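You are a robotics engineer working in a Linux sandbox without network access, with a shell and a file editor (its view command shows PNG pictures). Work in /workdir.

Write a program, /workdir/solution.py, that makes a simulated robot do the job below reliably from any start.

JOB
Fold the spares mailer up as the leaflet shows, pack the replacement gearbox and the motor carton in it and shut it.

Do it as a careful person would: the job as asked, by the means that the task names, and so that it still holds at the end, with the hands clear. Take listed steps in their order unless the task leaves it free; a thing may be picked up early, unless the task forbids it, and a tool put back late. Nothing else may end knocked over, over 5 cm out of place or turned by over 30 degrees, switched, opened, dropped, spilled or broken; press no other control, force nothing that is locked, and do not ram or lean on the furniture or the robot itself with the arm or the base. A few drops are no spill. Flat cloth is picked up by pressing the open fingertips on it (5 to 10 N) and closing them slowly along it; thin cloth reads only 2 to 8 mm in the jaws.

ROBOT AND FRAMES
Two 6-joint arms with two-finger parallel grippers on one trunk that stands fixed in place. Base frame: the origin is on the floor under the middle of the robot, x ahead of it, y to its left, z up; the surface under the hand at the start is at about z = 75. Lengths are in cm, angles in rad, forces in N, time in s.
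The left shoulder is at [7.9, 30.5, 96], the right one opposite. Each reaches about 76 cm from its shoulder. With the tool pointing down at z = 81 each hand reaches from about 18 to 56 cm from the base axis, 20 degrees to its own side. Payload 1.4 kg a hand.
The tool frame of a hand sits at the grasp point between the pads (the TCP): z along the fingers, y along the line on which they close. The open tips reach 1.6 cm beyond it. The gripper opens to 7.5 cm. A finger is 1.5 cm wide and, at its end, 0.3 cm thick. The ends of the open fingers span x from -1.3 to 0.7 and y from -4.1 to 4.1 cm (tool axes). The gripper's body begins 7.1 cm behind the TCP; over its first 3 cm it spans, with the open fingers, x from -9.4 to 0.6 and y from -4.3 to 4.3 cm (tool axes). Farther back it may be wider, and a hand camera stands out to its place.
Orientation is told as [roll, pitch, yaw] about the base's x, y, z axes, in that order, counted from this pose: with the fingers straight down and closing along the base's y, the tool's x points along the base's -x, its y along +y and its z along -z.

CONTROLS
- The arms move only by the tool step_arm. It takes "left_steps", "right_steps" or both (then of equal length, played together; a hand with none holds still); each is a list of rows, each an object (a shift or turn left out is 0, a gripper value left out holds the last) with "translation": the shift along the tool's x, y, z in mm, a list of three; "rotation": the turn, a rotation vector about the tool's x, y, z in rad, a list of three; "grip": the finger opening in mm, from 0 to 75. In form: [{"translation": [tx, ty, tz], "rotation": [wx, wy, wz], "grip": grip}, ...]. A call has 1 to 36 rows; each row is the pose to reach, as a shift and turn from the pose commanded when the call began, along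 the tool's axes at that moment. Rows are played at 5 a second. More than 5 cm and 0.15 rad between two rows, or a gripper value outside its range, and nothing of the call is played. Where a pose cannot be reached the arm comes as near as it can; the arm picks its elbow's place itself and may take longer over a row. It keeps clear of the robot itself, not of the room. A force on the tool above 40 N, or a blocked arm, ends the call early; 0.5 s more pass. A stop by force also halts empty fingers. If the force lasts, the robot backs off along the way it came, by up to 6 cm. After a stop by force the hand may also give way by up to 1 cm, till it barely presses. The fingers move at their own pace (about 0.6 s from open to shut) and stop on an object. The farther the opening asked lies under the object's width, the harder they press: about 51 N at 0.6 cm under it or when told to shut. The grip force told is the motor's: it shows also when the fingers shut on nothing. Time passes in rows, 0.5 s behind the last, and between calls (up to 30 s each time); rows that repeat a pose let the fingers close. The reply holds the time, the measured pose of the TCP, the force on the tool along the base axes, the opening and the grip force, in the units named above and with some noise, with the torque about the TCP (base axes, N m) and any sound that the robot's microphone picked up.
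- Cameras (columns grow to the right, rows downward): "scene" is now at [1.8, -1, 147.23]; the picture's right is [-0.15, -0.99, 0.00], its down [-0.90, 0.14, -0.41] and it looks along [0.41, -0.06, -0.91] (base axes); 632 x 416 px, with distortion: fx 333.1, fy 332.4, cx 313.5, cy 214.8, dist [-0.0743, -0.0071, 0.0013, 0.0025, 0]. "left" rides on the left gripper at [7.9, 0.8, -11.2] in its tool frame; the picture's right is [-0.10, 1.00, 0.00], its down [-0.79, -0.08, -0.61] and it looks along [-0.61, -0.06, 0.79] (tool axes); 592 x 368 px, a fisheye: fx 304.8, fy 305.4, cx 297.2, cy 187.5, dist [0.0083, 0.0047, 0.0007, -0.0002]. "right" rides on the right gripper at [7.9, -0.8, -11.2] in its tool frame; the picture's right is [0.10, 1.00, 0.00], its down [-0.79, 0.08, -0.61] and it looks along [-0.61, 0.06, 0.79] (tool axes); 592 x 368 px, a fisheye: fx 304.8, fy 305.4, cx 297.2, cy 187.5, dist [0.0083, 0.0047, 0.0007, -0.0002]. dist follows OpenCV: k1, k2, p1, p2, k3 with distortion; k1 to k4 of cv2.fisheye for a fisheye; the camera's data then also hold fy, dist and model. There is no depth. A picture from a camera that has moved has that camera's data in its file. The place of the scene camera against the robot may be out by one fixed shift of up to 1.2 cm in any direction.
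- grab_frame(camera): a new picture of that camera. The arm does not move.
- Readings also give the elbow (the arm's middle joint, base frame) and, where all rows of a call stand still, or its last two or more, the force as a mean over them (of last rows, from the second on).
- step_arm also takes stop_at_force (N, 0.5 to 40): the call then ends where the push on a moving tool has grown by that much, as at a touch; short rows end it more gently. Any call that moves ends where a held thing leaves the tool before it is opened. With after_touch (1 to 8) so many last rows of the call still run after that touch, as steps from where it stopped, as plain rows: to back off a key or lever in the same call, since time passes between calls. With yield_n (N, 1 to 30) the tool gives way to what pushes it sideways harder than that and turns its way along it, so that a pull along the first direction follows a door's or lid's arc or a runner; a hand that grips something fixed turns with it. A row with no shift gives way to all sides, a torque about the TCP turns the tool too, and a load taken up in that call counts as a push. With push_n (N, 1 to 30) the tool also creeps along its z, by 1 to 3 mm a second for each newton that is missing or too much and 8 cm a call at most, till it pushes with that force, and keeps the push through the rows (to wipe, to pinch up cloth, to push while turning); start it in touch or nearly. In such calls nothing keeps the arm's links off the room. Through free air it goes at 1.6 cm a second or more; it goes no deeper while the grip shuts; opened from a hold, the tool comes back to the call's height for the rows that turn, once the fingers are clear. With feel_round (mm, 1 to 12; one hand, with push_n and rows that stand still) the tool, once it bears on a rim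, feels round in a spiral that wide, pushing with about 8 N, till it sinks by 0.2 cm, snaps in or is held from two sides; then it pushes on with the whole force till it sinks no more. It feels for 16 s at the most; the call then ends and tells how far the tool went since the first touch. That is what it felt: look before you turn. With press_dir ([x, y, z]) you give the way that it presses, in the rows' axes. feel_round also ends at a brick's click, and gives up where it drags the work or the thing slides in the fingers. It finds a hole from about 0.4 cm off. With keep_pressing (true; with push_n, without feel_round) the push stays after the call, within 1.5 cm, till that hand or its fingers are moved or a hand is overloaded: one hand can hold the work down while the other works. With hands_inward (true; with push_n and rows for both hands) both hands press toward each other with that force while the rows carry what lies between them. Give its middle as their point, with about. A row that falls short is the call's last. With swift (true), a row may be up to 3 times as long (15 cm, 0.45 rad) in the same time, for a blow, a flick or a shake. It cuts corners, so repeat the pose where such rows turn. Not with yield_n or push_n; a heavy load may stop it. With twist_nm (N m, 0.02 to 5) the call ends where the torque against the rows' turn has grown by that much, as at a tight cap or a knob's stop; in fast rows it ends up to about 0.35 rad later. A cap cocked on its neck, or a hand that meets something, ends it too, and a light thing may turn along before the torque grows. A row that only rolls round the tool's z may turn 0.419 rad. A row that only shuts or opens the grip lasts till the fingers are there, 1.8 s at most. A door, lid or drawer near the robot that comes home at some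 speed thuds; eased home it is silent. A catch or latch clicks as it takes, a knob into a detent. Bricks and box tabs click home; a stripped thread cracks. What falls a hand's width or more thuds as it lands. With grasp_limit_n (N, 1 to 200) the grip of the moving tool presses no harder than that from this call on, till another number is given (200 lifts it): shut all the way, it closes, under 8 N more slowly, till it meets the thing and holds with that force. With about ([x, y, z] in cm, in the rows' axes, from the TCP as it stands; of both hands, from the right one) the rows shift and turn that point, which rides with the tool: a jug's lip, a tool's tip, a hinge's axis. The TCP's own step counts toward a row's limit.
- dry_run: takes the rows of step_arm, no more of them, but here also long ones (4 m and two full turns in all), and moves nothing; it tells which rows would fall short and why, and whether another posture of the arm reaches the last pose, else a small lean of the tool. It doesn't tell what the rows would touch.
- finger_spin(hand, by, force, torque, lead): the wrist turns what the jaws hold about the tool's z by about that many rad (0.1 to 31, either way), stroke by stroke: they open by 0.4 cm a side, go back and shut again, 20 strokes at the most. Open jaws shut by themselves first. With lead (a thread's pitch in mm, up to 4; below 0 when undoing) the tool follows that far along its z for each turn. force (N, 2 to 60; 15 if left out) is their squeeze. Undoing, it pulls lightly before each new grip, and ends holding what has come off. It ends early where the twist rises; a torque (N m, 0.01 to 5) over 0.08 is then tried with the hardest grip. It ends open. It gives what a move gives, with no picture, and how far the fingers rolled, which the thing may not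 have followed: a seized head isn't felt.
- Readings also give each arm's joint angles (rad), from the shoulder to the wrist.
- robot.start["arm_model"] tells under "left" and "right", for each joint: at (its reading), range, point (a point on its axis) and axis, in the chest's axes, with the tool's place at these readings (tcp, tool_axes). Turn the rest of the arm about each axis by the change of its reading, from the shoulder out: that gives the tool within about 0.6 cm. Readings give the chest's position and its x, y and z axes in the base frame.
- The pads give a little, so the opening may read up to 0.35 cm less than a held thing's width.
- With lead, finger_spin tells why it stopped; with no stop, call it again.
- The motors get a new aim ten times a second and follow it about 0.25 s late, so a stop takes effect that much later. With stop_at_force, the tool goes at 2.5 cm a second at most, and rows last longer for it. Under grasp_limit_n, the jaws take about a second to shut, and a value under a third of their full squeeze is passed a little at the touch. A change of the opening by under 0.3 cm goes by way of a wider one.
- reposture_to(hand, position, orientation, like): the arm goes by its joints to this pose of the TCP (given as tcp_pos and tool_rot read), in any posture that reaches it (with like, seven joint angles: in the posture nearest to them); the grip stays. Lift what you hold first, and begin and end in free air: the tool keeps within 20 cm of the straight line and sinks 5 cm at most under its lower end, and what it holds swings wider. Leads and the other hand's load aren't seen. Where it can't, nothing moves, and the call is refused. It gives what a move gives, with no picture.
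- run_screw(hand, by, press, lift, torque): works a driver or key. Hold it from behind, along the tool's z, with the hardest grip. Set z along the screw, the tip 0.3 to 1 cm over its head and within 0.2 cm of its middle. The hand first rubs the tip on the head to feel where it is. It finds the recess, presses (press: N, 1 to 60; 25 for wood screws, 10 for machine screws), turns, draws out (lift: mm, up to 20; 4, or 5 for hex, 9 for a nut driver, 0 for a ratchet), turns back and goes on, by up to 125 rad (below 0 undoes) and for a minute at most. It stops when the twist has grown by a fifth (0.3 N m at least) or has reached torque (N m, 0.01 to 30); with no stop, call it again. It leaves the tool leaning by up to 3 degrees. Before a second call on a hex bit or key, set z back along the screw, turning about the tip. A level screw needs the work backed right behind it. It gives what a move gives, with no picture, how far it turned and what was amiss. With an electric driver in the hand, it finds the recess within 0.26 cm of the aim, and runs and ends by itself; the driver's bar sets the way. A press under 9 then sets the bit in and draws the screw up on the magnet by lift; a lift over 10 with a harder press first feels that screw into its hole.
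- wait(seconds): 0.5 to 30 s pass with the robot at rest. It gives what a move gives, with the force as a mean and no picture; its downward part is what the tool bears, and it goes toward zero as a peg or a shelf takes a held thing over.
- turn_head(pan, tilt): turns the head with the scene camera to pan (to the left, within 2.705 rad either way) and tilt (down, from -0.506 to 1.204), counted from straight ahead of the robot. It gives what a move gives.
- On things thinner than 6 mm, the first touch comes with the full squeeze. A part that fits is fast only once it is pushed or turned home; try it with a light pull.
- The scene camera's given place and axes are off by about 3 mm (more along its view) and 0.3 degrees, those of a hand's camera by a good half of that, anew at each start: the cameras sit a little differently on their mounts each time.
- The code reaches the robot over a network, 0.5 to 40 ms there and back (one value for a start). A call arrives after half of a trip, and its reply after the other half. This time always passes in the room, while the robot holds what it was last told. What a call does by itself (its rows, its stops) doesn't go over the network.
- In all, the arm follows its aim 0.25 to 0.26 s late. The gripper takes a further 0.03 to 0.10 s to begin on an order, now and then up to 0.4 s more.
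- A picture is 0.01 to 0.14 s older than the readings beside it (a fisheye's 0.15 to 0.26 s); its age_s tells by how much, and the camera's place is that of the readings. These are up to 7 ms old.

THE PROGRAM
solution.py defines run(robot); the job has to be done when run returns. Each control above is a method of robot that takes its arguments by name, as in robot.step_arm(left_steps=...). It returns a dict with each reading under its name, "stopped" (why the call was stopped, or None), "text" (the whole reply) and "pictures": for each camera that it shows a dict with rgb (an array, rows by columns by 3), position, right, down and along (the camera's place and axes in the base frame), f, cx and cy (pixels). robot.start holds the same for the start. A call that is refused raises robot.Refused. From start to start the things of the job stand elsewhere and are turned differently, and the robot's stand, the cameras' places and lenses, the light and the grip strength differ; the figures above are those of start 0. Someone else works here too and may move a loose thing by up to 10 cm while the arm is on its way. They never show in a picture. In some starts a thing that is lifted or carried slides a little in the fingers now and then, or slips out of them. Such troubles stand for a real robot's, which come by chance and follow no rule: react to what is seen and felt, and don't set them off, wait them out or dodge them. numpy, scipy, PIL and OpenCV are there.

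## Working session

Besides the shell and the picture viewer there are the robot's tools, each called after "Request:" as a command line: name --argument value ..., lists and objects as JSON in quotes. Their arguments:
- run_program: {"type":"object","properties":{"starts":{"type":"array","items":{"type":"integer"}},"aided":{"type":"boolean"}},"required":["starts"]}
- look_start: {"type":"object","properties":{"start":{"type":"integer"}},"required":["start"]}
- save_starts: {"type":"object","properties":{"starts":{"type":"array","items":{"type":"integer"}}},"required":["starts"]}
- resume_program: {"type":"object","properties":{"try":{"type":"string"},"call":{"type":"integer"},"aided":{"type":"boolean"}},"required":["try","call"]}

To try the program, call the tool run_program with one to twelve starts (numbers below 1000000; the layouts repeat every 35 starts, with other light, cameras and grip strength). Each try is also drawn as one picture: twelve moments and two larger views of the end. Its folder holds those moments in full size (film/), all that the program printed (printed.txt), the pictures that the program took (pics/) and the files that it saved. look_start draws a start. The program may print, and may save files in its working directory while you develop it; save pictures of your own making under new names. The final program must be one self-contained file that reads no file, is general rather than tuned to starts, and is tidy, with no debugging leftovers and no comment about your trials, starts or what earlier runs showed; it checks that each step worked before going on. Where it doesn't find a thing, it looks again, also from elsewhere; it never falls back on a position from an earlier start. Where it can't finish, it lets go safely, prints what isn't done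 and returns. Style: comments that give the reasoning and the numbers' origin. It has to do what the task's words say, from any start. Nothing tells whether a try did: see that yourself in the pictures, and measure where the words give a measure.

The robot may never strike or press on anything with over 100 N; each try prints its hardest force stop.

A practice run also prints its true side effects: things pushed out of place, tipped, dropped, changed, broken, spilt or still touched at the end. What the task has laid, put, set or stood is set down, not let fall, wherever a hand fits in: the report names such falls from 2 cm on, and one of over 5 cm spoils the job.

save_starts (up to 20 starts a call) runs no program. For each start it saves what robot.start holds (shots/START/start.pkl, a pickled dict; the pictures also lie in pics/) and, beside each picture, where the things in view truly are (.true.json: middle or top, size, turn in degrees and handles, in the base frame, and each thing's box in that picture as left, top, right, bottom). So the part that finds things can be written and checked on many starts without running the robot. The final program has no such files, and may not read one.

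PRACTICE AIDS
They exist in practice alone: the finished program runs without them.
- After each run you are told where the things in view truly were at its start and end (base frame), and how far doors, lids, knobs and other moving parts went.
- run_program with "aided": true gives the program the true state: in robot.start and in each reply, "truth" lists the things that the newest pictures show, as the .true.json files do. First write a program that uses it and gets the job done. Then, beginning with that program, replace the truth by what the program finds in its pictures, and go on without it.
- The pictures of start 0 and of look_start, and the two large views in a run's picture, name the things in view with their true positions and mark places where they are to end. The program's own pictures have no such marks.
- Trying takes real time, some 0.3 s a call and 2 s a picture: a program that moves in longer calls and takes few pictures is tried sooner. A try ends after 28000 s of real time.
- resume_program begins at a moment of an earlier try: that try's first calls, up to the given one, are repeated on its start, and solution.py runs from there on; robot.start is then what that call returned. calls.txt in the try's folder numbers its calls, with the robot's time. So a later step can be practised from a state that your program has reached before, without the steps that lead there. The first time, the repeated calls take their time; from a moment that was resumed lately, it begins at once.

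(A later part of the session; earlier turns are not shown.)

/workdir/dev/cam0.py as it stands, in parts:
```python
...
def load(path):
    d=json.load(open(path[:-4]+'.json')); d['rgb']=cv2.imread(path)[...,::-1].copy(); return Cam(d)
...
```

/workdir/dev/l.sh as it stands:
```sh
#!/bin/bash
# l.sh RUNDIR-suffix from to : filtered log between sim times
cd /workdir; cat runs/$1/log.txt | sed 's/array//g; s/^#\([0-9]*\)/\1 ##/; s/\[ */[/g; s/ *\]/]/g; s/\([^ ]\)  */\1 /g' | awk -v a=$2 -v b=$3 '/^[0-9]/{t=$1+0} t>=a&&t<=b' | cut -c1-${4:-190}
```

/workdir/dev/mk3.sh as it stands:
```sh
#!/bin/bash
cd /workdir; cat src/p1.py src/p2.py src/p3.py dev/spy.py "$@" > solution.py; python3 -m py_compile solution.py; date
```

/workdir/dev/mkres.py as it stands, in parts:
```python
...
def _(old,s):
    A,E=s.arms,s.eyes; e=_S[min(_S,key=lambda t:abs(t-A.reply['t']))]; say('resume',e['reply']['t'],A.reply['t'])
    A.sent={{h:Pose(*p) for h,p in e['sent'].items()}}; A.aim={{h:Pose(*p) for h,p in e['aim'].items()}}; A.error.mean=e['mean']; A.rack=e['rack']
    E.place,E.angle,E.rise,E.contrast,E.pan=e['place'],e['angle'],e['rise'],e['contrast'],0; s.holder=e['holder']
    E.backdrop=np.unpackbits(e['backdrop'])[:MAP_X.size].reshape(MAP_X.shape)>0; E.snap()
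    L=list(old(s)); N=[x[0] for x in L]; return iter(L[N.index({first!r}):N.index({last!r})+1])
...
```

```bash
cd /workdir; dev/l.sh 061_start89 503 680 230 | grep -v "withdraw\|hold+\|let_go"; grep "lid_height\|FAILED" runs/061_start89/log.txt; sed -n 330,620p src/p2.py
```

```text
505 ## call 1 fold_tuck M[41.8, -1.3, 75.1] -94.0 t0 lfe=89 lw=95 lo=90 lt=81 li=98 rfe=89 rbe=90 rw=91 ro=90 rt=79 ri=100
   @ replacement gearbox [46.2, -1.2, 76.5] -93.0 1 box(0.6,-3.0,1.5)
   @ motor carton [42.0, -1.3, 76.4] 84.0 1 box(0.1,1.2,1.4)
512 look call 5 pic 2 cost 1 at [43.7 -2.4] 264 err [0.5 -0.9] -0.6 lbe:82(0)
   @ replacement gearbox [45.1, 2.2, 76.5] -88.0 1 box(0.5,-3.0,1.5)
   @ motor carton [40.9, 1.8, 76.4] 89.0 1 box(0.1,1.2,1.4)
514 look call 7 pic 3 cost 1 at [42.6 0.8] 270 err [0.5 -0.9] -0.1 lbe:82(0)
520 fold_tuck+20: L[4.7 -8.2 15.3]F[1 0 3]w5.46 | 
521 fold_tuck+21>pinch: L[4.8 -7. 15.]F[2 -1 4]w0.20 | LID=4 T=9
524 fold_tuck+22: L[4.9 -7.8 14.1]F[-1 -7 -2]w0.23 R[0. 5. 4.5]F[-3 5 -14]w0.23 | M[42.2, 1.7, 75.4] -89.0 t3 LID=-4 T=88
536 fold_tuck+26: L[4.9 -7.7 14.3]F[3 3 4]w0.20 R[0.1 4.6 4.6]F[-3 2 -14]w0.23 | M[42.2, 1.7, 75.1] -89.0 t0 LID=0 T=45
537 fold_tuck+27: L[4.9 -7.7 14.3]F[3 3 4]w4.02 | 
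542 fold_tuck+28: L[27. 4.2 12.5]F[1 -1 6]w0.00 | 
542 look call 16 pic 4 cost 0 at [42.7 0.8] 270 err [0.5 -0.9] -0.8 LID:0 T:49(45) lbe:82(0)
542 ## call 16 lower_lid M[42.2, 1.7, 75.1] -89.0 t0 F=86 B=79 T=45 lfe=89 lw=95 lo=90 lt=81 li=98 rfe=89 rbe=90 rw=91 ro=90 rt=79 ri=100
   @ replacement gearbox [45.3, -4.5, 78.7] -175.0 11 box(0.2,-2.9,3.7)
   @ motor carton [44.7, -0.4, 78.1] 2.0 11 box(-0.1,1.2,3.1)
548 look call 18 pic 5 cost 4 at [45.1 -1.7] 186 err [0.2 -0.1] 3.4 lbe:82(0)
   @ replacement gearbox [42.2, -2.5, 78.9] 178.0 14 box(0.2,-2.9,3.9)
   @ motor carton [42.1, 1.7, 78.5] -5.0 14 box(-0.2,1.3,3.5)
550 look call 20 pic 6 cost 12 at [42.5 0.2] 176 err [0.3 -0.2] -0.4 lbe:82(0) lo:81(90)
   @ replacement gearbox [41.3, -2.6, 76.3] 176.0 0 box(0.5,-3.1,1.3)
   @ motor carton [41.3, 1.6, 76.3] -7.0 0 box(0.1,1.1,1.3)
557 look call 25 pic 7 cost 4 at [41.5 -0.4] 173 err [0.4 -0.9] -0.9 lbe:82(0) lo:87
560 lower_lid+21: L[8. 0.9 1.4]F[-2 -1 0]w0.00 R[9.5 0.5 18.]F[-3 -2 2]w4.99 | 
562 lower_lid+22: L[6. 0.8 1.4]F[-2 -1 0]w0.00 R[5.8 0.1 16.8]F[-4 -2 3]w4.99 | 
566 lower_lid+25: R[-4.4 -0.4 11.]F[-3 3 -6]w4.99 L[12.9 0.7 1.3]F[-2 -3 0]w0.00 | LID=66 T=56
569 lower_lid+27: R[11.3 -0.7 13.7]F[-4 0 0]w6.98 L[15.1 0.5 11.9]F[2 -1 5]w0.00 | M[41.0, 0.1, 75.1] 175.0 t0 LID=32 T=51 lbe=90
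569 look call 30 pic 8 cost 1 at [41.5 -0.6] 175 err [0.5 -0.7] -0.3 LID:32 T:52
569 ## call 30 shut M[41.0, 0.1, 75.1] 175.0 t0 F=86 B=80 LID=32 T=51 lfe=89 lbe=90 lw=95 lo=90 lt=81 li=99 rfe=89 rbe=89 rw=91 ro=90 rt=79 ri=100
570 shut+16: L[15.1 0.4 12.2]F[2 -1 4]w0.00 R[11.2 -0.5 13.7]F[-3 0 1]w6.98 | 
572 shut+19: L[2.9 0.2 17.]F[2 0 4]w0.00 R[5.9 -1.2 8.5]F[-8 -3 2]w6.98 | 
574 shut+20: L[4.9 0.3 11.8]F[1 -1 2]w0.00 R[3. -0.9 8.2]F[-7 -2 2]w6.98 | LID=52 T=62
575 shut+26: L[5.6 0.4 8.2]F[-1 0 1]w0.00 R[2.9 -0.9 8.2]F[-8 -2 2]w6.98 | LID=69 T=75
576 shut+26: L[4.8 0.3 7.5]F[-2 0 0]w0.00 R[2.8 -0.8 8.2]F[-9 -2 2]w6.98 | T=92
577 shut+26: L[3.8 0.3 7.5]F[-4 -1 -1]w0.00 R[2.8 -0.8 8.2]F[-9 -2 2]w6.98 | LID=67 T=110
578 shut+26: L[3.6 0.5 6.7]F[-3 -1 -1]w0.00 R[2.3 -0.8 7.7]F[-7 0 1]w6.98 | M[40.9, -0.2, 75.1] 177.0 t0 LID=70 T=112
579 shut+26: L[4.3 0.6 4.9]F[-2 -1 1]w0.00 R[1.5 -0.9 7.3]F[-7 1 -2]w6.98 | LID=82 T=100
582 shut+27: L[12. 0.9 6.7]F[2 -1 4]w0.00 R[1.3 -1. 7.]F[-4 2 -4]w6.98 | M[40.8, 0.3, 75.1] 177.0 t0 F=80 LID=84 T=83
584 shut+31: R[1.3 -1.1 5.9]F[-3 2 -12]w6.98 L[8.7 0.7 2.1]F[-3 -2 0]w0.00 | LID=103 T=75
588 shut+34: R[-0.3 -0.9 6.1]F[-10 2 -9]w7.06 L[5.2 1.2 2.3]F[-7 -1 1]w0.00 | M[40.7, -0.5, 75.1] -178.0 t0 F=87 B=88 LID=95 T=84
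612 shut+37: R[1.8 -0.2 11.8]F[-2 3 -1]w6.98 L[10.9 0.8 3.8]F[1 -1 2]w0.00 | 
615 shut+40>park: L[36.1 15.7 26.3]F[-1 1 5]w0.00 | 
618 shut+41: R[13.3 -1. 9.5]F[-3 2 -5]w7.49 | 
   @ replacement gearbox [41.2, -3.6, 76.3] -176.0 0 box(0.5,-3.0,1.3)
   @ motor carton [40.6, 0.6, 76.3] 1.0 0 box(0.0,1.2,1.3)
   lid_height 8.2
622 shut+43>park: L[36.1 15.6 26.3]F[-1 1 5]w0.00 R[35.5 8.7 28.5]F[0 -1 -7]w0.00 | 
   ! FAILED shut+45 the lid stands 2.1 cm open
626 look call 52 pic 10 cost 3 at [41. -1.3] 182 err [0.4 -0.7] -0.2 B:86(89) LID:92 T:88
629 shut+16: L[15.2 0.5 12.1]F[1 -1 4]w0.00 R[11.3 -0.7 13.8]F[-4 -1 0]w7.02 | 
631 shut+30: L[12.1 0.5 7.3]F[0 -1 2]w0.00 R[1.9 -0.9 7.3]F[-6 1 -3]w7.02 | 
634 shut+31: R[2.3 -0.8 6.]F[-5 1 -15]w7.02 L[8.8 0.7 2.1]F[-4 -1 0]w0.00 | 
638 shut+34: R[-0.5 -1.1 6.]F[-10 2 -8]w7.06 L[5.2 1.1 2.6]F[-7 -1 0]w0.00 | M[40.6, -1.1, 75.1] -174.0 t0 F=89 B=91 LID=92 T=88
662 shut+37: R[1.8 -0.2 11.8]F[-3 2 -1]w7.02 L[11. 0.8 4.1]F[-1 -1 1]w0.00 | 
665 shut+40>park: L[38.6 10.7 26.]F[-1 2 7]w0.00 | 
668 shut+41: R[13.4 -1.4 9.7]F[-4 1 -6]w7.49 | 
   @ replacement gearbox [41.4, -4.2, 76.3] -172.0 0 box(0.4,-3.0,1.3)
   @ motor carton [40.5, -0.1, 76.3] 6.0 0 box(0.0,1.2,1.3)
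   lid_height 7.9
672 shut+43>park: L[38.6 10.7 26.]F[-1 2 7]w0.00 R[33.4 12.8 28.3]F[0 -1 -6]w0.00 | 
   ! FAILED shut+45 the lid stands 1.8 cm open
676 look call 67 pic 12 cost 1 at [41. -2.1] 186 err [0.4 -0.8] -0.7 B:90
679 shut+16: L[15.1 0.2 12.3]F[1 -1 4]w0.00 R[11.3 -0.7 14.]F[-3 -1 0]w6.98 | 
   lid_height 8.2
   ! FAILED shut+45 the lid stands 2.1 cm open
   lid_height 7.9
   ! FAILED shut+45 the lid stands 1.8 cm open
   lid_height 7.5
   ! FAILED shut+45 the lid stands 1.4 cm open
   lid_height 7.5
   ! FAILED shut+45 the lid stands 1.4 cm open
   lid_height 7.2
   ! FAILED shut+45 the lid stands 1.1 cm open
   ! FAILED insist+14 the lid stands 1.1 cm open
        return paint([cv2.convexHull(np.float32(self.camera.cast(np.vstack([p + radius * ball for p in points]))))
                      for points, radius in parts]) > 0

    def outline(self, place, angle):
        """Both faces of every panel as polygons on the map."""
        return [self.camera.cast(corners + face * normal) for corners, normal in fold(place, angle).values()
                for face in (-CARD / 2, CARD / 2)]

    def fit(self, place, angle, leeway):
        """Lay the mailer's outline on the card pixels; gives the cost, the place and the angles.

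        The creases in `leeway` may differ from `angle` by about so many degrees.
        """
        names = list(leeway)
        reach = np.vstack(self.outline(place, angle) + self.outline(place, self.angle))
        low = np.int32(np.clip(reach.min(0) - 6 * PER_CM, 0, np.array(MAP_X.shape[::-1]) - 2))
        high = np.int32(np.maximum(reach.max(0) + 6 * PER_CM, low + 2))
        window = np.s_[low[1]:high[1], low[0]:high[0]]
        card, telling = self.card[window], self.telling[window]

        def miss(values, sigma):
            polygons = self.outline(values[:3], {**angle, **dict(zip(names, values[3:]))})
            return blur((paint([p - low for p in polygons], card.shape, 3) - card) * telling, sigma).ravel()

        values = expected = np.array([*place, *(angle[name] for name in names)], float)
        prior = (PER_CM / np.array([6, 6, 0.5, *leeway.values()])) ** 2
        nudges = np.array([0.12, 0.12, 0.01] + [1.5] * len(names))
        for sigma in (5, 5, 5, 5, 2.5, 2.5, 2.5, 1, 1, 1):
            now = miss(values, sigma)
            nudges = -nudges                                # one-sided slopes err less when they alternate
            slopes = np.array([miss(values + step, sigma) - now for step in np.diag(nudges)]) / nudges[:, None]
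            step = np.linalg.solve(slopes @ slopes.T + np.diag(prior), slopes @ now + prior * (values - expected))
            values = values - np.clip(step, -15 * abs(nudges), 15 * abs(nudges))
        cost = np.sum(miss(values, 1) ** 2) + prior @ (values - expected) ** 2
        return cost / PER_CM ** 2, values[:3], {**angle, **dict(zip(names, values[3:]))}

    def search(self, near, angle):
        """The likeliest places of the mailer on the whole table, one for each sixth of a turn."""
        evidence = np.float32((2 * self.card - 1) * self.telling)
        evidence[(MAP_X > 78) | (abs(MAP_Y) > 52)] = -0.5           # beyond the table's free part
        evidence, found = np.pad(evidence, 60), []
        for yaw in np.radians(np.arange(0, 360, 6)):
            polygons = self.outline([*near[:2], yaw], angle)
            low, high = np.vstack(polygons).min(0), np.vstack(polygons).max(0)
            shape = paint([p - low + 8 for p in polygons], tuple(np.int32(high - low)[::-1] + 16))
            shape = 2 * shape - (blur(shape, 3) > 0.02)             # with a margin that should be bare
            _, score, _, at = cv2.minMaxLoc(cv2.matchTemplate(evidence, shape, cv2.TM_CCORR))
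            found.append((score, *(near[:2] + (at - low - 52)[::-1] / PER_CM), yaw))
        return [np.array(best[1:]) for best in sorted((max(found[k:k + 10]) for k in range(0, 60, 10)), reverse=True)]

    def find_blank(self):
        """Find the flat blank, and from its size on the map the head camera's true height."""
        for pan in PANS:
            self.snap(pan)
            fits = [self.fit(place, self.angle, {}) for place in self.search([40, 0], self.angle)[:2]]
            cost, self.place, _ = min(fits, key=lambda fit: fit[0])
            if cost < 2 * MISFIT:
                break
        else:
            raise Failed("the flat mailer is not to be seen")
        told, rises, costs = self.camera.position[2] - self.rise, (-2, -1, 0, 1, 2), []
        for rise in rises:
            self.camera.position[2] = told + rise
            self.develop()
            costs.append(self.fit(self.place, self.angle, {})[0])
        curve = np.polyfit(rises, costs, 2)
        self.rise = np.clip(-curve[1] / (2 * max(curve[0], 1e-3)), -1.8, 1.8)
        self.camera.position[2] = told + self.rise
        self.develop()
        self.place = self.fit(self.place, self.angle, {})[1]
        blank = distance_from(paint(self.outline(self.place, self.angle)) > 0)
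        self.backdrop = distance_from((self.card > 0.5) & (blank > 1.5)) < 0.6
        beside = (blank > 2) & (abs(MAP_Y) < 36)
        off_table = (self.bare() & beside).sum(1) < 0.25 * beside.sum(1)
        # The table only looks bare from 1.5 cm inside its edge.
        self.edge = MAP_X[off_table & (MAP_X[:, 0] < self.place[0]), 0].max(initial=0) - 1.5

    def bare(self):
        """The map's pixels that look like the table: evenly light, and not brown."""
        return (abs(self.light - blur(self.light, 4)) < 0.07) & (self.light > 0.5) & (self.card < 0.5)

    def find_rack(self):
        """The near corner of the rack's blue post, which stands 3 cm beside the table, or None."""
        red, green, blue = np.moveaxis(self.rgb, -1, 0)
        post = distance_from((blue < 1.7 * red + 8) | (blue < 1.3 * green) | (MAP_Y > -30)) > 0.7
        return (MAP_X[post].min() + 3.5, MAP_Y[post].max() - 2.5) if post.sum() > 5 * PER_CM ** 2 else None

    def look(self, hoped=None):
        """Follow the mailer; `hoped` holds the angles that the creases just worked on should have."""
        self.snap()
        hoped = hoped or {}
        leeway = {name: 15 if name in hoped else 5 for name in PANELS if name in hoped or abs(self.angle[name]) > 0}
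        guesses = [{name: angle + share * (hoped.get(name, angle) - angle) for name, angle in self.angle.items()}
                   for share in ((1, 0.5, 0) if hoped else (0,))]
        fits = [self.fit(self.place, angle, leeway) for angle in guesses]
        if min(fit[0] for fit in fits) > MISFIT / 2:        # it may have been moved
            fits += [self.fit(place, angle, leeway) for angle in guesses[::2]
                     for place in self.search(self.place, angle)[:2]]
        # A crease that the hands hide fits at any angle, so the other guesses must be better by some cm2.
        cost, place, angle = min(fits, key=lambda fit: fit[0] + 3 * (fit is not fits[0]))
        if cost > MISFIT:
            raise Failed("the mailer doesn't look as it should")
        self.place, self.angle = np.array([*place[:2], self.place[2] + wrap(place[2] - self.place[2])]), angle

    def find_part(self, name, camera=None, near=None, radius=12):
        """Where a part lies (x, y, yaw), or None: in the head's last picture, or `near` a place in a hand's."""
        length, width, height = PARTS[name]
        dark = name == "gearbox"
        rgb = (camera or self.camera).overhead(height / 2 if dark else height)
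        if camera is None:
            region, slant = (MAP_X < 72) & (abs(MAP_Y) < 62) & ~self.hidden, np.array([0.5, 0])
        else:
            region = np.hypot(MAP_X - near[0], MAP_Y - near[1]) < radius
            slant = (near[:2] - camera.position[:2]) / (camera.position[2] - TABLE)
        red, green, blue = np.moveaxis(np.float32(rgb / (np.percentile(rgb[region], 85, axis=0) + 1)), -1, 0)
        region &= (MAP_X > self.edge) & (MAP_Y > self.arms.rack[1] + 3)
        half = int(length / 2 + 2.35) * PER_CM
        yaws = np.radians(np.arange(0, 180 if dark else 360, 3))[:, None, None]
        x, y = np.mgrid[-half:half + 1, -half:half + 1] / PER_CM
        along, across = x * np.cos(yaws) + y * np.sin(yaws), y * np.cos(yaws) - x * np.sin(yaws)
        if dark:                        # black all over, so seen aslant its sides add to its outline
            length = length + height * abs(slant[0] * np.cos(yaws) + slant[1] * np.sin(yaws))
            width = width + height * abs(slant[1] * np.cos(yaws) - slant[0] * np.sin(yaws))
        outside = np.maximum(abs(along) - length / 2, abs(across) - width / 2)
        if dark:
            matt = cv2.morphologyEx(red, cv2.MORPH_OPEN, np.ones((5, 5)))           # without the glints on its ribs
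            wide = cv2.morphologyEx(matt, cv2.MORPH_CLOSE, np.ones((19, 19)))       # only the wider dark things
            shade = np.clip(1 + matt - wide - 2 * blur(red - matt, 1.2), 0.45, 1)
            region &= (blur(shade, 2) < 0.65) & (blur(red - blue, 3) < 0.05)        # dark, and not brown
            scores = likeness(shade, region, outside > 0, outside < 1.4, 0.15)
        else:                           # white, with a blue band across one end and blue letters along its middle
            tint = np.clip((blue - np.maximum(red, green)) / (blue + 0.3), 0, 0.25)
            band, letters = along < 0.75 - length / 2, (abs(along - 0.3) < 1.9) & (abs(across) < 0.3)
            region &= (distance_from(blur(tint, 1) > 0.12) < 2.8) & (blur(green, 3) > 0.4)
            # The top may be as light as the table; then only the letters tell on which side of the band it lies.
            scores = (0.4 * likeness(red, region, (outside < 0) * (1 - 3 * band - letters), outside < 1.4)
                      + 0.4 * likeness(tint, region, (outside < 0) * (2 * band + letters), outside < 1.4)
                      + 0.2 * likeness(tint, region, letters, (outside < 0.5) & (along > -1.2)))
        if scores.max(initial=0) < 0.58:    # a part scores 0.7 or more, shadows and the leaflet's print about 0.5
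            return None
        pixel, yaw = np.unravel_index(scores.argmax(), scores.shape)
        return np.array([MAP_X[region][pixel], MAP_Y[region][pixel], yaws.flat[yaw]])

    def find_in_box(self, name, raised=0.0):
        """How far to the left and to the front of the open box's middle a part is, or None.

        A part that hangs `raised` in the fingers is looked for along the front wall, clear of the hand.
        """
        length, _, height = PARTS[name]
        x, y = np.mgrid[-11:11.01:1 / PER_CM, -5:-1 if raised else 4.6:1 / PER_CM]
        table = np.percentile(self.rgb[(abs(MAP_X - 42) < 18) & (abs(MAP_Y) < 35)], 80, axis=0)
        rgb = blur(self.camera.colours(x, y, CARD + height + raised, self.place), 0.8)
        red, _, blue = np.moveaxis(rgb / table, -1, 0)
        if name != "gearbox":           # nothing else in the box is both bright and not brown
            white = (blue > np.maximum(0.8 * red, 0.33)) & (abs(x) < 7.7) & (y > -3)
            return -np.array([x[white].mean(), y[white].mean()]) if white.sum() > 5 * PER_CM ** 2 else None
        # The fingers may hide the gearbox's middle, so look for its ends: steps out of brown, a length apart.
        brown = cv2.blur(np.log(np.clip(red - blue, 0.04, 0.15)), (2 * PER_CM + 1, 1))
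        step, span = brown[4:] - brown[:-4], round(length * PER_CM)
        both = (-step[:-span]).clip(0) * step[span:].clip(0)
        best = np.nonzero(both >= 0.8 * both.max())
        return -np.array([x[2:][best].mean() + span / PER_CM / 2, y[best].mean()]) if both.max() > 0.1 else None

    def lid_height(self, hand):
        """How high the card stands at the front wall, for a hand that looks across the box from behind."""
        camera = self.from_hand(hand)
        x, z = np.mgrid[-2:2:0.2, 3:12:0.1]
        brown = np.median(hue_of(camera.colours(x, -HALF_WIDTH, z, self.place)), 0) > np.mean(two_hues(camera.rgb))
        return z[0, -1 if brown.all() else brown.argmin()]

    def free_table(self, parts):
        """The map's pixels where the table holds nothing but the blank and the parts at the given places."""
        ours = self.outline(self.place, self.angle) + [on_map(footprint(*part)) for part in parts.items()]
        free = (self.bare() | (distance_from(paint(ours) > 0) < 2.5)) & (MAP_X >= self.edge)
        # Narrow gaps are cut off: through them the table's colour runs on into the leaflet's.
        patches = cv2.connectedComponents(np.uint8(distance_from(~free) > 2))[1]
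        column, row = np.int32(on_map(self.place))
        return distance_from(patches == patches[row, column]) < 2
```

```bash
cd /workdir; sed -i "s/    A.sent={{h:Pose(\*p) for h,p in e\['sent'\].items()}}; A.aim={{h:Pose(\*p) for h,p in e\['aim'\].items()}}; A.error.mean=e\['mean'\];/    A.error.mean=e['mean']; A.anchor();/" dev/mkres.py; grep -n anchor dev/mkres.py; python3 dev/mkres.py fold_tuck "fold the tuck flap" "shut the lid" 060_start89 060_start87 055_start23
```

```text
14:    A.error.mean=e['mean']; A.anchor(); A.rack=e['rack']
060_start89 call 304 304
060_start87 call 316 316
055_start23 call 348 348
```

Request:
resume_program --try "060_start89" --call 304 --aided true

```text
start 89: the program ran to its end; ended at 823 s after 110 calls; force stops 0; side effects: none; picture: runs/062_start89/film.png
truly, at the start (base frame, cm): spares mailer middle [46.6, -19.8, 75.1], turned 24.0 degrees; replacement gearbox middle [41.3, 16.0, 76.0], turned -11.0 degrees; spares mailer inside top [46.5, -19.4, 75.3], turned 24.0 degrees; motor carton middle [48.6, -37.1, 76.0], turned -33.0 degrees; spares mailer left wall top middle [32.9, -26.0, 75.1], turned to -0.0 degrees (shut 90.0, open 0.0); spares mailer left inner wall middle [30.0, -27.3, 75.1], turned to -0.0 degrees (shut 90.0, open 0.0); spares mailer left outer wall middle [35.9, -24.6, 75.1], turned to -0.0 degrees (shut 90.0, open 0.0); spares mailer left front ear middle [40.1, -30.9, 75.1], turned to -0.0 degrees (shut 90.0, open 0.0); spares mailer left lid wing middle [31.5, -10.1, 75.1], turned to 0.0 degrees (shut 90.0, open 0.0); spares mailer tuck flap middle [37.5, 0.4, 75.1], turned to -0.0 degrees (shut 90.0, open 0.0); spares mailer left back ear middle [34.0,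 -17.3, 75.1], turned to 0.0 degrees (shut 90.0, open 0.0); spares mailer lid middle [40.4, -6.0, 75.1], turned to -0.0 degrees (shut 90.0, open 0.0); spares mailer front wall middle [49.7, -26.7, 75.1], turned to 0.0 degrees (shut 90.0, open 0.0); spares mailer back wall middle [43.5, -12.8, 75.1], turned to -0.0 degrees (shut 90.0, open 0.0); spares mailer right lid wing middle [49.4, -2.0, 75.1], turned to 0.0 degrees (shut 90.0, open 0.0); spares mailer right front ear middle [59.3, -22.2, 75.1], turned to -0.0 degrees (shut 90.0, open 0.0)
truly, at the end (base frame, cm): spares mailer middle [40.7, -7.1, 75.1], turned -167.0 degrees; replacement gearbox middle [42.1, -10.0, 76.3], turned -165.0 degrees; spares mailer inside top [40.8, -7.5, 75.3], turned -167.0 degrees; motor carton middle [40.6, -6.2, 76.3], turned 13.0 degrees; spares mailer right wall top middle [32.4, -9.1, 81.1], turned to 79.3 degrees (shut 90.0, open 0.0); spares mailer right back ear middle [33.0, -11.6, 77.9], turned to 89.4 degrees (shut 90.0, open 0.0); spares mailer right lid wing middle [33.3, -9.1, 78.7], turned to 90.9 degrees (shut 90.0, open 0.0); spares mailer right outer wall middle [32.1, -9.2, 78.1], turned to 89.6 degrees (shut 90.0, open 0.0); spares mailer right inner wall middle [32.8, -9.0, 78.3], turned to 99.8 degrees (shut 90.0, open 0.0); spares mailer back wall middle [41.8, -11.6, 78.1], turned to 90.9 degrees (shut 90.0, open 0.0); spares mailer lid middle [40.8, -7.2, 80.8], turned to 92.1 degrees (shut 90.0, open 0.0); spares mailer tuck flap middle [39.7, -2.9, 78.0], turned to 87.4 degrees (shut 90.0, open 0.0); spares mailer front wall middle [39.7, -2.6, 78.1], turned to 89.6 degrees (shut 90.0, open 0.0); spares mailer left wall top middle [49.0, -5.2, 81.1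], turned to 80.6 degrees (shut 90.0, open 0.0); spares mailer left lid wing middle [48.1, -5.6, 78.7], turned to 94.7 degrees (shut 90.0, open 0.0); spares mailer left inner wall middle [48.7, -5.3, 78.3], turned to 98.6 degrees (shut 90.0, open 0.0)
truly, parts that move: spares mailer left wall top turns from 90 (shut) to 0 (open) degrees: -0 at the start, -0 to 80.7 on the way, 80.6 at the end; spares mailer left inner wall turns from 90 (shut) to 0 (open) degrees: -0 at the start, -0 to 98.6 on the way, 98.6 at the end; spares mailer left outer wall turns from 90 (shut) to 0 (open) degrees: -0 at the start, -0 to 89.6 on the way, 89.6 at the end; spares mailer left front ear turns from 90 (shut) to 0 (open) degrees: -0 at the start, -0 to 89.4 on the way, 89.4 at the end; spares mailer left lid wing turns from 90 (shut) to 0 (open) degrees: 0 at the start, 0 to 95 on the way, 94.7 at the end; spares mailer tuck flap turns from 90 (shut) to 0 (open) degrees: -0 at the start, -0.4 to 109.8 on the way, 87.4 at the end; spares mailer left back ear turns from 90 (shut) to 0 (open) degrees: 0 at the start, 0 to 89.7 on the way, 89.4 at the end; spares mailer lid turns from 90 (shut) to 0 (open) degrees: -0 at the start, -11.2 to 93.6 on the way, 92.1 at the end
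The mailer is folded, packed and shut.
```

```bash
cd /workdir; dev/l.sh 062_start89 503 612 200 | grep -v "withdraw\|hold+\|let_go\|@"; grep "lid_height\|FAILED" runs/062_start89/log.txt; ls runs/062_start89/pics | grep "right.png"
```

```text
507 ## call 3 fold_tuck M[41.8, -1.3, 75.1] -94.0 t0 lfe=89 lw=95 lo=90 lt=81 li=98 rfe=89 rbe=90 rw=91 ro=90 rt=79 ri=100
514 look call 7 pic 2 cost 1 at [42.4 -2.4] 262 err [0.5 -0.9] -1.1 lbe:82(0)
516 look call 9 pic 3 cost 1 at [42.4 0.6] 269 err [0.5 -0.9] -0.9 lbe:82(0)
521 fold_tuck+20: L[3.7 -8.4 17.6]F[-1 -1 -1]w5.46 | 
522 fold_tuck+21>pinch: L[3.7 -7.3 17.]F[0 -1 0]w0.20 | T=14
526 fold_tuck+22: L[3.9 -7.6 13.8]F[1 -1 1]w0.23 R[0.3 4.7 3.5]F[0 4 -11]w0.23 | LID=-11 T=96
538 fold_tuck+26: L[3.8 -7.3 15.8]F[-1 -1 0]w0.20 R[0.3 4.4 3.5]F[0 0 -12]w0.23 | LID=-5 T=51
540 fold_tuck+27: L[3.8 -7.3 15.8]F[-1 -1 0]w4.02 | LID=-3
545 fold_tuck+28: L[26.1 3.7 13.9]F[0 0 1]w0.00 | 
545 look call 18 pic 4 cost 0 at [42.4 0.6] 270 err [0.5 -0.9] -0.2 T:50 lbe:82(0)
545 ## call 18 lower_lid M[41.9, 1.5, 75.1] -90.0 t0 F=91 B=79 LID=-3 T=51 lfe=89 lw=95 lo=90 lt=81 li=98 rfe=89 rbe=90 rw=91 ro=90 rt=79 ri=100
550 look call 20 pic 5 cost 2 at [44.6 -2.6] 187 err [0.8 -0.] 4.9 lbe:82(0)
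552 look call 22 pic 6 cost 1 at [41.7 0.2] 180 err [0.8 0.1] 4.8 lbe:82(0)
560 look call 27 pic 7 cost 2 at [41.2 -0.9] 173 err [0.4 -1.1] -0.5 lbe:82(0)
563 lower_lid+21: L[7. 0. 3.2]F[0 0 -1]w0.00 R[10.2 0.7 16.6]F[-1 0 0]w4.88 | 
564 lower_lid+22: L[5.1 0. 3.2]F[-2 0 -1]w0.00 R[6.5 0.3 15.5]F[-2 0 -1]w4.88 | M[40.8, -0.9, 75.1] 177.0 t0 LID=2
568 lower_lid+25: R[-3.6 -0.1 9.8]F[0 0 -4]w4.88 L[11.9 -0.2 3.1]F[0 0 0]w0.00 | LID=74 T=56
571 lower_lid+27: R[12. -0. 12.1]F[0 0 0]w6.98 L[14.1 0.1 13.8]F[0 0 0]w0.00 | LID=38 lbe=90
571 look call 32 pic 8 cost 1 at [41.2 -1.9] 177 err [0.4 -0.9] -0.0 LID:37 T:57
571 ## call 32 shut M[40.8, -1.0, 75.1] 177.0 t0 F=91 B=80 LID=38 T=56 lfe=89 lbe=90 lw=95 lo=90 lt=81 li=99 rfe=89 rbe=90 rw=91 ro=90 rt=79 ri=100
573 shut+16: L[14.1 0. 13.9]F[0 0 0]w0.00 R[12.1 0.1 12.1]F[0 0 0]w6.98 | 
574 shut+19: L[3.1 0.3 17.9]F[0 0 -1]w0.00 R[6.6 -0.2 6.9]F[-2 0 -1]w6.98 | 
576 shut+20: L[4.6 0.1 12.3]F[-1 0 -1]w0.00 R[3.6 -0. 7.]F[-2 0 -1]w6.98 | LID=50 T=61
577 shut+26: L[4.4 0.3 9.9]F[-1 0 -2]w0.00 R[3.3 0.1 7.]F[-2 0 0]w6.98 | M[40.7, -1.6, 75.1] -180.0 t0 LID=62 T=71
578 shut+26: L[3.8 0.3 9.3]F[-4 0 -3]w0.00 R[3.3 0.1 7.]F[-3 0 0]w7.02 | T=87
579 shut+26: L[3.1 0.2 9.]F[-6 -1 -3]w0.00 R[3.3 0.1 7.]F[-4 0 0]w7.02 | T=103
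580 shut+26: L[3.2 0.3 7.8]F[-6 -1 -2]w0.00 R[2.9 -0.1 7.]F[-4 0 -2]w7.02 | LID=69 T=110
581 shut+26: L[4.1 0.4 6.]F[-5 0 -1]w0.00 R[1.8 -0.3 6.7]F[-3 0 -3]w7.02 | B=84 LID=78 T=106
584 shut+27: L[11.1 0.2 8.5]F[1 0 1]w0.00 R[1.7 -0.5 6.1]F[1 1 -3]w7.02 | LID=86 T=92
586 shut+31: R[1.4 -0.4 5.6]F[0 0 -12]w7.02 L[7.6 -0.1 3.9]F[-1 0 0]w0.00 | B=90 LID=93 T=86
590 shut+34: R[0.3 -0.3 5.7]F[-9 0 -10]w7.06 L[4.7 0.2 4.1]F[-8 -1 0]w0.00 | M[40.7, -2.1, 75.1] -178.0 t0
   lid_height 7.8
   ! FAILED shut+45 the lid stands 1.7 cm open
   lid_height 7.6
   ! FAILED shut+45 the lid stands 1.5 cm open
   lid_height 7.4
   ! FAILED shut+45 the lid stands 1.3 cm open
   lid_height 7.0
   ! FAILED shut+45 the lid stands 0.9 cm open
   lid_height 6.8
397_right.png
413_right.png
429_right.png
445_right.png
461_right.png
```

```bash
cd /workdir; python3 - <<'E'
import cv2,glob,numpy as np
a=cv2.imread('runs/062_start89/pics/397_right.png'); b=cv2.imread(sorted(glob.glob('runs/060_start87/pics/*_right.png'))[-1])
cv2.imwrite('tmp/m.png',np.hstack([a,b]))
E
```

```text
(no output)
```

View /workdir/tmp/m.png

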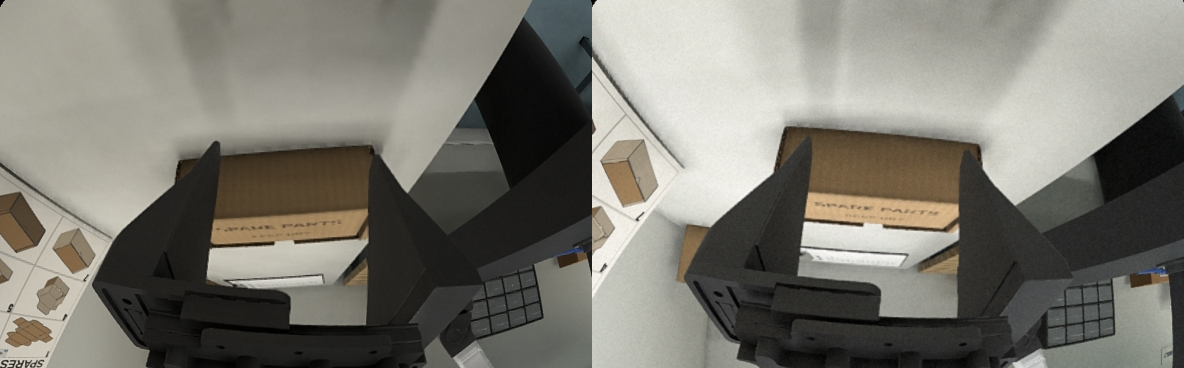

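```bash
cd /workdir; grep "^resume" runs/06[12]_start89/log.txt; python3 - <<'E'
import pickle
for r,n in (('060_start89',304),('060_start87',316)):
    print(r,[e['reply']['t'] for e in pickle.load(open(f'runs/{r}/rec.pkl','rb')) if e['n']==n])
E
python3 dev/mkres.py fold_tuck "fold the tuck flap" "shut the lid" 060_start89
```

```text
runs/061_start89/log.txt:resume 506.2 505.2
runs/062_start89/log.txt:resume 506.2 505.2
060_start89 [503.9]
060_start87 [506.2]
060_start89 call 304 304
```

Request:
resume_program --try "060_start89" --call 304 --aided true

```text
start 89: the program ran to its end; ended at 620 s after 46 calls; force stops 0; side effects: none; picture: runs/063_start89/film.png
truly, at the start (base frame, cm): spares mailer middle [46.6, -19.8, 75.1], turned 24.0 degrees; replacement gearbox middle [41.3, 16.0, 76.0], turned -11.0 degrees; spares mailer inside top [46.5, -19.4, 75.3], turned 24.0 degrees; motor carton middle [48.6, -37.1, 76.0], turned -33.0 degrees; spares mailer left wall top middle [32.9, -26.0, 75.1], turned to -0.0 degrees (shut 90.0, open 0.0); spares mailer left inner wall middle [30.0, -27.3, 75.1], turned to -0.0 degrees (shut 90.0, open 0.0); spares mailer left outer wall middle [35.9, -24.6, 75.1], turned to -0.0 degrees (shut 90.0, open 0.0); spares mailer left front ear middle [40.1, -30.9, 75.1], turned to -0.0 degrees (shut 90.0, open 0.0); spares mailer left lid wing middle [31.5, -10.1, 75.1], turned to 0.0 degrees (shut 90.0, open 0.0); spares mailer tuck flap middle [37.5, 0.4, 75.1], turned to -0.0 degrees (shut 90.0, open 0.0); spares mailer left back ear middle [34.0, -17.3, 75.1], turned to 0.0 degrees (shut 90.0, open 0.0); spares mailer lid middle [40.4, -6.0, 75.1], turned to -0.0 degrees (shut 90.0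, open 0.0); spares mailer front wall middle [49.7, -26.7, 75.1], turned to 0.0 degrees (shut 90.0, open 0.0); spares mailer back wall middle [43.5, -12.8, 75.1], turned to -0.0 degrees (shut 90.0, open 0.0); spares mailer right lid wing middle [49.4, -2.0, 75.1], turned to 0.0 degrees (shut 90.0, open 0.0); spares mailer right front ear middle [59.3, -22.2, 75.1], turned to -0.0 degrees (shut 90.0, open 0.0)
truly, at the end (base frame, cm): spares mailer middle [40.1, -1.2, 75.1], turned 180.0 degrees; replacement gearbox middle [40.7, -4.2, 76.3], turned -176.0 degrees; spares mailer inside top [40.1, -1.6, 75.3], turned 180.0 degrees; motor carton middle [40.2, 0.0, 76.3], turned 0.0 degrees; spares mailer back wall middle [40.1, -5.8, 78.1], turned to 91.3 degrees (shut 90.0, open 0.0); spares mailer right back ear middle [31.6, -3.7, 77.9], turned to 89.4 degrees (shut 90.0, open 0.0); spares mailer right wall top middle [31.6, -1.1, 81.1], turned to 79.4 degrees (shut 90.0, open 0.0); spares mailer right lid wing middle [32.5, -1.3, 78.7], turned to 91.1 degrees (shut 90.0, open 0.0); spares mailer right inner wall middle [32.0, -1.1, 78.3], turned to 99.8 degrees (shut 90.0, open 0.0); spares mailer right outer wall middle [31.3, -1.1, 78.1], turned to 89.6 degrees (shut 90.0, open 0.0); spares mailer lid middle [40.1, -1.2, 80.8], turned to 91.7 degrees (shut 90.0, open 0.0); spares mailer front wall middle [40.2, 3.5, 78.1], turned to 89.1 degrees (shut 90.0, open 0.0); spares mailer tuck flap middle [40.2, 3.2, 78.0], turned to 87.9 degrees (shut 90.0, open 0.0)
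truly, parts that move: spares mailer left wall top turns from 90 (shut) to 0 (open) degrees: -0 at the start, -0 to 80.7 on the way, 80.6 at the end; spares mailer left inner wall turns from 90 (shut) to 0 (open) degrees: -0 at the start, -0 to 98.6 on the way, 98.6 at the end; spares mailer left outer wall turns from 90 (shut) to 0 (open) degrees: -0 at the start, -0 to 89.6 on the way, 89.6 at the end; spares mailer left front ear turns from 90 (shut) to 0 (open) degrees: -0 at the start, -0 to 89.4 on the way, 89.4 at the end; spares mailer left lid wing turns from 90 (shut) to 0 (open) degrees: 0 at the start, 0 to 95 on the way, 95 at the end; spares mailer tuck flap turns from 90 (shut) to 0 (open) degrees: -0 at the start, -0.4 to 133.3 on the way, 87.9 at the end; spares mailer left back ear turns from 90 (shut) to 0 (open) degrees: 0 at the start, 0 to 89.4 on the way, 89.4 at the end; spares mailer lid turns from 90 (shut) to 0 (open) degrees: -0 at the start, -9.5 to 91.7 on the way, 91.7 at the end
The mailer is folded, packed and shut.
```

```bash
cd /workdir; dev/l.sh 063_start89 503 625 200 | grep "fold_tuck\|##\|lid_h\|FAIL"; dev/mk3.sh
```

```text
507 ## call 3 fold_tuck M[41.8, -1.3, 75.1] -94.0 t0 lfe=89 lw=95 lo=90 lt=81 li=98 rfe=89 rbe=90 rw=91 ro=90 rt=79 ri=100
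519 fold_tuck+20: L[3.7 -8.5 17.4]F[0 0 0]w5.46 | 
521 fold_tuck+21>pinch: L[3.7 -7. 17.]F[0 -1 0]w0.20 | LID=2 T=11
524 fold_tuck+22: L[3.8 -7.3 14.8]F[-2 -7 -2]w0.20 R[3.9 5.1 3.4]F[0 4 -11]w0.27 | LID=-10 T=96
536 fold_tuck+26: L[3.7 -7.4 16.3]F[0 -1 -1]w0.20 R[4. 4.7 3.5]F[0 0 -11]w0.27 | LID=-4 T=51
537 fold_tuck+27: L[3.7 -7.5 16.5]F[-1 -1 -1]w4.02 | 
542 fold_tuck+28: L[26. 3.9 14.]F[0 0 0]w0.00 | 
542 ## call 16 lower_lid M[41.9, -1.5, 75.1] -97.0 t0 F=87 B=79 LID=-3 T=50 lfe=89 lw=95 lo=90 lt=81 li=99 rfe=89 rbe=90 rw=91 ro=90 rt=79 ri=100
567 ## call 28 shut M[40.4, -1.6, 75.1] -179.0 t0 F=87 B=91 LID=28 T=57 lfe=89 lbe=89 lw=95 lo=90 lt=81 li=99 rfe=89 rbe=89 rw=91 ro=90 rt=79 ri=100
   lid_height 5.7
620 ## end M[40.1, -1.2, 75.1] 180.0 t0 F=89 B=91 LID=92 T=88 lfe=89 lbe=89 lw=95 lo=90 lt=81 li=99 rfe=89 rbe=89 rw=91 ro=90 rt=79 ri=100
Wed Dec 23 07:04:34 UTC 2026
```

Request:
run_program --starts '[200,201,202,203,204,205,206,207,208,209,210,211]' --aided true

```text
start 200: the program ran to its end; ended at 646 s after 360 calls; force stops 0; side effects: none; picture: runs/064_start200/film.png
truly, at the start (base frame, cm): spares mailer middle [39.4, 2.1, 75.1], turned -110.0 degrees; replacement gearbox middle [51.7, 26.4, 76.0], turned 125.0 degrees; spares mailer inside top [39.8, 2.0, 75.3], turned -110.0 degrees; motor carton middle [59.4, -18.1, 76.0], turned -113.0 degrees; spares mailer right inner wall middle [33.3, -15.1, 75.1], turned to -0.0 degrees (shut 90.0, open 0.0); spares mailer right wall top middle [34.3, -12.1, 75.1], turned to -0.0 degrees (shut 90.0, open 0.0); spares mailer left front ear middle [35.9, 14.5, 75.1], turned to -0.0 degrees (shut 90.0, open 0.0); spares mailer left inner wall middle [45.5, 19.4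, 75.1], turned to -0.0 degrees (shut 90.0, open 0.0); clipboard middle [45.5, 76.0, 75.9], turned -84.0 degrees; spares mailer left wall top middle [44.4, 16.4, 75.1], turned to -0.0 degrees (shut 90.0, open 0.0); packing box middle [-7.0, 68.0, 79.0], turned 3.0 degrees; spares mailer right outer wall middle [35.4, -9.0, 75.1], turned to -0.0 degrees (shut 90.0, open 0.0); spares mailer right back ear middle [42.9, -10.2, 75.1], turned to 0.0 degrees (shut 90.0, open 0.0); spares mailer left outer wall middle [43.3, 13.3, 75.1], turned to -0.0 degrees (shut 90.0, open 0.0); packing box lid middle [-7.5, 77.0, 89.0], turned to 105.0 degrees (shut 0.0, open 120.0); spares mailer right front ear middle [28.9, -5.3, 75.1], turned to -0.0 degrees (shut 90.0, open 0.0)
truly, at the end (base frame, cm): spares mailer middle [40.7, -0.4, 75.1], turned -178.0 degrees; replacement gearbox middle [40.9, -3.5, 76.3], turned 2.0 degrees; spares mailer inside top [40.7, -0.8, 75.3], turned -178.0 degrees; spares mailer back wall middle [40.8, -4.9, 78.1], turned to 91.3 degrees (shut 90.0, open 0.0); spares mailer right wall top middle [32.2, -0.6, 81.1], turned to 86.5 degrees (shut 90.0, open 0.0); spares mailer front wall middle [40.6, 4.3, 78.1], turned to 89.1 degrees (shut 90.0, open 0.0); spares mailer tuck flap middle [40.6, 4.0, 78.0], turned to 87.9 degrees (shut 90.0, open 0.0); spares mailer right lid wing middle [33.0, -0.7, 78.7], turned to 89.1 degrees (shut 90.0, open 0.0); spares mailer right outer wall middle [31.9, -0.6, 78.1], turned to 89.5 degrees (shut 90.0, open 0.0); spares mailer lid middle [40.7, -0.4, 80.8], turned to 91.7 degrees (shut 90.0, open 0.0)
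truly, parts that move: spares mailer right inner wall turns from 90 (shut) to 0 (open) degrees: -0 at the start, -0 to 110.2 on the way, 92.8 at the end; spares mailer right wall top turns from 90 (shut) to 0 (open) degrees: -0 at the start, -0 to 95.5 on the way, 86.5 at the end; spares mailer left front ear turns from 90 (shut) to 0 (open) degrees: -0 at the start, -20.9 to 148.1 on the way, 89.4 at the end; spares mailer left inner wall turns from 90 (shut) to 0 (open) degrees: -0 at the start, -0 to 108.5 on the way, 99.3 at the end; spares mailer left wall top turns from 90 (shut) to 0 (open) degrees: -0 at the start, -0 to 95 on the way, 79.9 at the end; spares mailer right outer wall turns from 90 (shut) to 0 (open) degrees: -0 at the start, -0 to 90.5 on the way, 89.5 at the end; spares mailer right back ear turns from 90 (shut) to 0 (open) degrees: 0 at the start, -12.1 to 143.9 on the way, 89.4 at the end; spares mailer left outer wall turns from 90 (shut) to 0 (open) degrees: -0 at the start, -0 to 90.4 on the way, 89.6 at the end
The mailer is folded, packed and shut.

start 201: the program ran to its end; ended at 537 s after 343 calls; force stops 0; side effects: none; picture: runs/064_start201/film.png
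truly, at the start (base frame, cm): spares mailer middle [39.5, -11.5, 75.1], turned 55.0 degrees; replacement gearbox middle [32.6, 22.1, 76.0], turned 137.0 degrees; spares mailer inside top [39.2, -11.2, 75.3], turned 55.0 degrees; motor carton middle [34.7, -42.1, 76.0], turned 3.0 degrees; spares mailer tuck flap middle [21.4, 1.2, 75.1], turned to -0.0 degrees (shut 90.0, open 0.0); spares mailer right lid wing middle [32.9, 5.2, 75.1], turned to 0.0 degrees (shut 90.0, open 0.0); spares mailer lid middle [27.2, -2.8, 75.1], turned to -0.0 degrees (shut 90.0, open 0.0); spares mailer left inner wall middle [29.1, -26.5, 75.1], turned to -0.0 degrees (shut 90.0, open 0.0); spares mailer left wall top middle [30.9, -23.8, 75.1], turned to -0.0 degrees (shut 90.0, open 0.0); spares mailer left outer wall middle [32.8, -21.1, 75.1], turned to -0.0 degrees (shut 90.0, open 0.0); spares mailer back wall middle [33.3, -7.1, 75.1], turned to -0.0 degrees (shut 90.0, open 0.0); spares mailer left front ear middle [39.6, -24.3, 75.1], turned to -0.0 degrees (shut 90.0, open 0.0); spares mailer right back ear middle [39.5, 1.4, 75.1], turned to 0.0 degrees (shut 90.0, open 0.0); spares mailer left back ear middle [27.4, -15.8, 75.1], turned to 0.0 degrees (shut 90.0, open 0.0); spares mailer left lid wing middle [21.6, -10.9, 75.1], turned to 0.0 degrees (shut 90.0, open 0.0); spares mailer right outer wall middle [46.3, -1.8, 75.1], turned to -0.0 degrees (shut 90.0, open 0.0)
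truly, at the end (base frame, cm): spares mailer middle [43.7, 0.3, 75.1], turned -82.0 degrees; replacement gearbox middle [34.4, 43.1, 76.0], turned -180.0 degrees; spares mailer inside top [44.1, 0.4, 75.3], turned -82.0 degrees; motor carton middle [34.7, -42.1, 76.0], turned 3.0 degrees; spares mailer left inner wall middle [41.0, 18.4, 75.3], turned to 0.1 degrees (shut 90.0, open 0.0); spares mailer left wall top middle [41.5, 15.3, 75.2], turned to 0.3 degrees (shut 90.0, open 0.0); spares mailer left lid wing middle [50.0, 11.2, 85.0], turned to -0.0 degrees (shut 90.0, open 0.0); spares mailer right inner wall middle [45.6, -12.6, 79.3], turned to 63.6 degrees (shut 90.0, open 0.0); spares mailer right wall top middle [45.8, -14.3, 76.7], turned to 52.3 degrees (shut 90.0, open 0.0); spares mailer left front ear middle [39.7, 8.2, 78.1], turned to 92.7 degrees (shut 90.0, open 0.0); spares mailer left outer wall middle [42.0, 12.0, 75.2], turned to 0.9 degrees (shut 90.0, open 0.0); spares mailer right front ear middle [42.1, -8.6, 78.1], turned to 85.8 degrees (shut 90.0, open 0.0); spares mailer left back ear middle [46.1, 9.7, 78.4], turned to 78.6 degrees (shut 90.0, open 0.0); spares mailer right outer wall middle [45.4, -11.3, 75.8], turned to 12.2 degrees (shut 90.0, open 0.0); spares mailer right lid wing middle [52.7, -8.3, 85.0], turned to 1.4 degrees (shut 90.0, open 0.0); spares mailer right back ear middle [48.6, -7.8, 78.4], turned to 83.3 degrees (shut 90.0, open 0.0)
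truly, parts that move: spares mailer tuck flap turns from 90 (shut) to 0 (open) degrees: -0 at the start, -1.7 to 6.8 on the way, -1 at the end; spares mailer right lid wing turns from 90 (shut) to 0 (open) degrees: 0 at the start, 0 to 5.7 on the way, 1.4 at the end; spares mailer lid turns from 90 (shut) to 0 (open) degrees: -0 at the start, -7.9 to 37.7 on the way, 3.8 at the end; spares mailer left inner wall turns from 90 (shut) to 0 (open) degrees: -0 at the start, -0 to 0.2 on the way, 0.1 at the end; spares mailer left wall top turns from 90 (shut) to 0 (open) degrees: -0 at the start, -0 to 0.4 on the way, 0.3 at the end; spares mailer left outer wall turns from 90 (shut) to 0 (open) degrees: -0 at the start, -0 to 8.5 on the way, 0.9 at the end; spares mailer back wall turns from 90 (shut) to 0 (open) degrees: -0 at the start, -0 to 142.8 on the way, 70.8 at the end; spares mailer left front ear turns from 90 (shut) to 0 (open) degrees: -0 at the start, -18.7 to 156.2 on the way, 92.7 at the end
Could not roll the right wall: the right outer wall stays at 5 degrees.
Not done either: roll the left wall, fold the left wing, fold the right wing, pack the gearbox, pack the motor carton, see that the gearbox still lies clear of the wings, see that the wings still clear the walls, fold the tuck flap, lower the lid, shut the lid

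start 202: the program ran to its end; ended at 618 s after 347 calls; force stops 1, the hardest at 40 N; side effects: none; picture: runs/064_start202/film.png
truly, at the start (base frame, cm): spares mailer middle [30.5, -19.9, 75.1], turned -174.0 degrees; replacement gearbox middle [33.0, 9.0, 76.0], turned 102.0 degrees; spares mailer inside top [30.5, -20.3, 75.3], turned -174.0 degrees; motor carton middle [41.9, -48.2, 76.0], turned -166.0 degrees; spares mailer front wall middle [29.7, -12.4, 75.1], turned to 0.0 degrees (shut 90.0, open 0.0); spares mailer right front ear middle [19.3, -13.6, 75.1], turned to -0.0 degrees (shut 90.0, open 0.0); spares mailer left front ear middle [40.1, -11.4, 75.1], turned to -0.0 degrees (shut 90.0, open 0.0); spares mailer tuck flap middle [32.8, -41.9, 75.1], turned to -0.0 degrees (shut 90.0, open 0.0); spares mailer right lid wing middle [22.3, -35.9, 75.1], turned to 0.0 degrees (shut 90.0, open 0.0); spares mailer lid middle [32.1, -34.9, 75.1], turned to -0.0 degrees (shut 90.0, open 0.0); spares mailer right outer wall middle [18.8, -21.2, 75.1], turned to -0.0 degrees (shut 90.0, open 0.0); spares mailer left outer wall middle [42.2, -18.7, 75.1], turned to -0.0 degrees (shut 90.0, open 0.0); spares mailer back wall middle [31.3, -27.5, 75.1], turned to -0.0 degrees (shut 90.0, open 0.0); spares mailer right wall top middle [15.5, -21.5, 75.1], turned to -0.0 degrees (shut 90.0, open 0.0); spares mailer right back ear middle [20.8, -28.4, 75.1], turned to 0.0 degrees (shut 90.0, open 0.0); spares mailer left lid wing middle [41.8, -33.8, 75.1], turned to 0.0 degrees (shut 90.0, open 0.0)
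truly, at the end (base frame, cm): spares mailer middle [40.3, -1.4, 75.1], turned 180.0 degrees; replacement gearbox middle [40.7, -4.5, 76.3], turned 0.0 degrees; spares mailer inside top [40.3, -1.8, 75.3], turned 180.0 degrees; spares mailer back wall middle [40.2, -6.0, 78.1], turned to 91.3 degrees (shut 90.0, open 0.0); spares mailer right back ear middle [31.7, -4.0, 77.9], turned to 89.4 degrees (shut 90.0, open 0.0); spares mailer right wall top middle [31.7, -1.4, 81.1], turned to 79.9 degrees (shut 90.0, open 0.0); clipboard middle [35.5, 66.0, 75.9], turned -84.0 degrees; spares mailer right lid wing middle [32.7, -1.6, 78.7], turned to 95.3 degrees (shut 90.0, open 0.0); spares mailer right inner wall middle [32.1, -1.4, 78.3], turned to 99.3 degrees (shut 90.0, open 0.0); spares mailer right outer wall middle [31.4, -1.4, 78.1], turned to 89.6 degrees (shut 90.0, open 0.0); spares mailer lid middle [40.3, -1.4, 80.8], turned to 91.7 degrees (shut 90.0, open 0.0); spares mailer front wall middle [40.3, 3.3, 78.1], turned to 89.2 degrees (shut 90.0, open 0.0); spares mailer tuck flap middle [40.3, 3.0, 78.0], turned to 87.9 degrees (shut 90.0, open 0.0)
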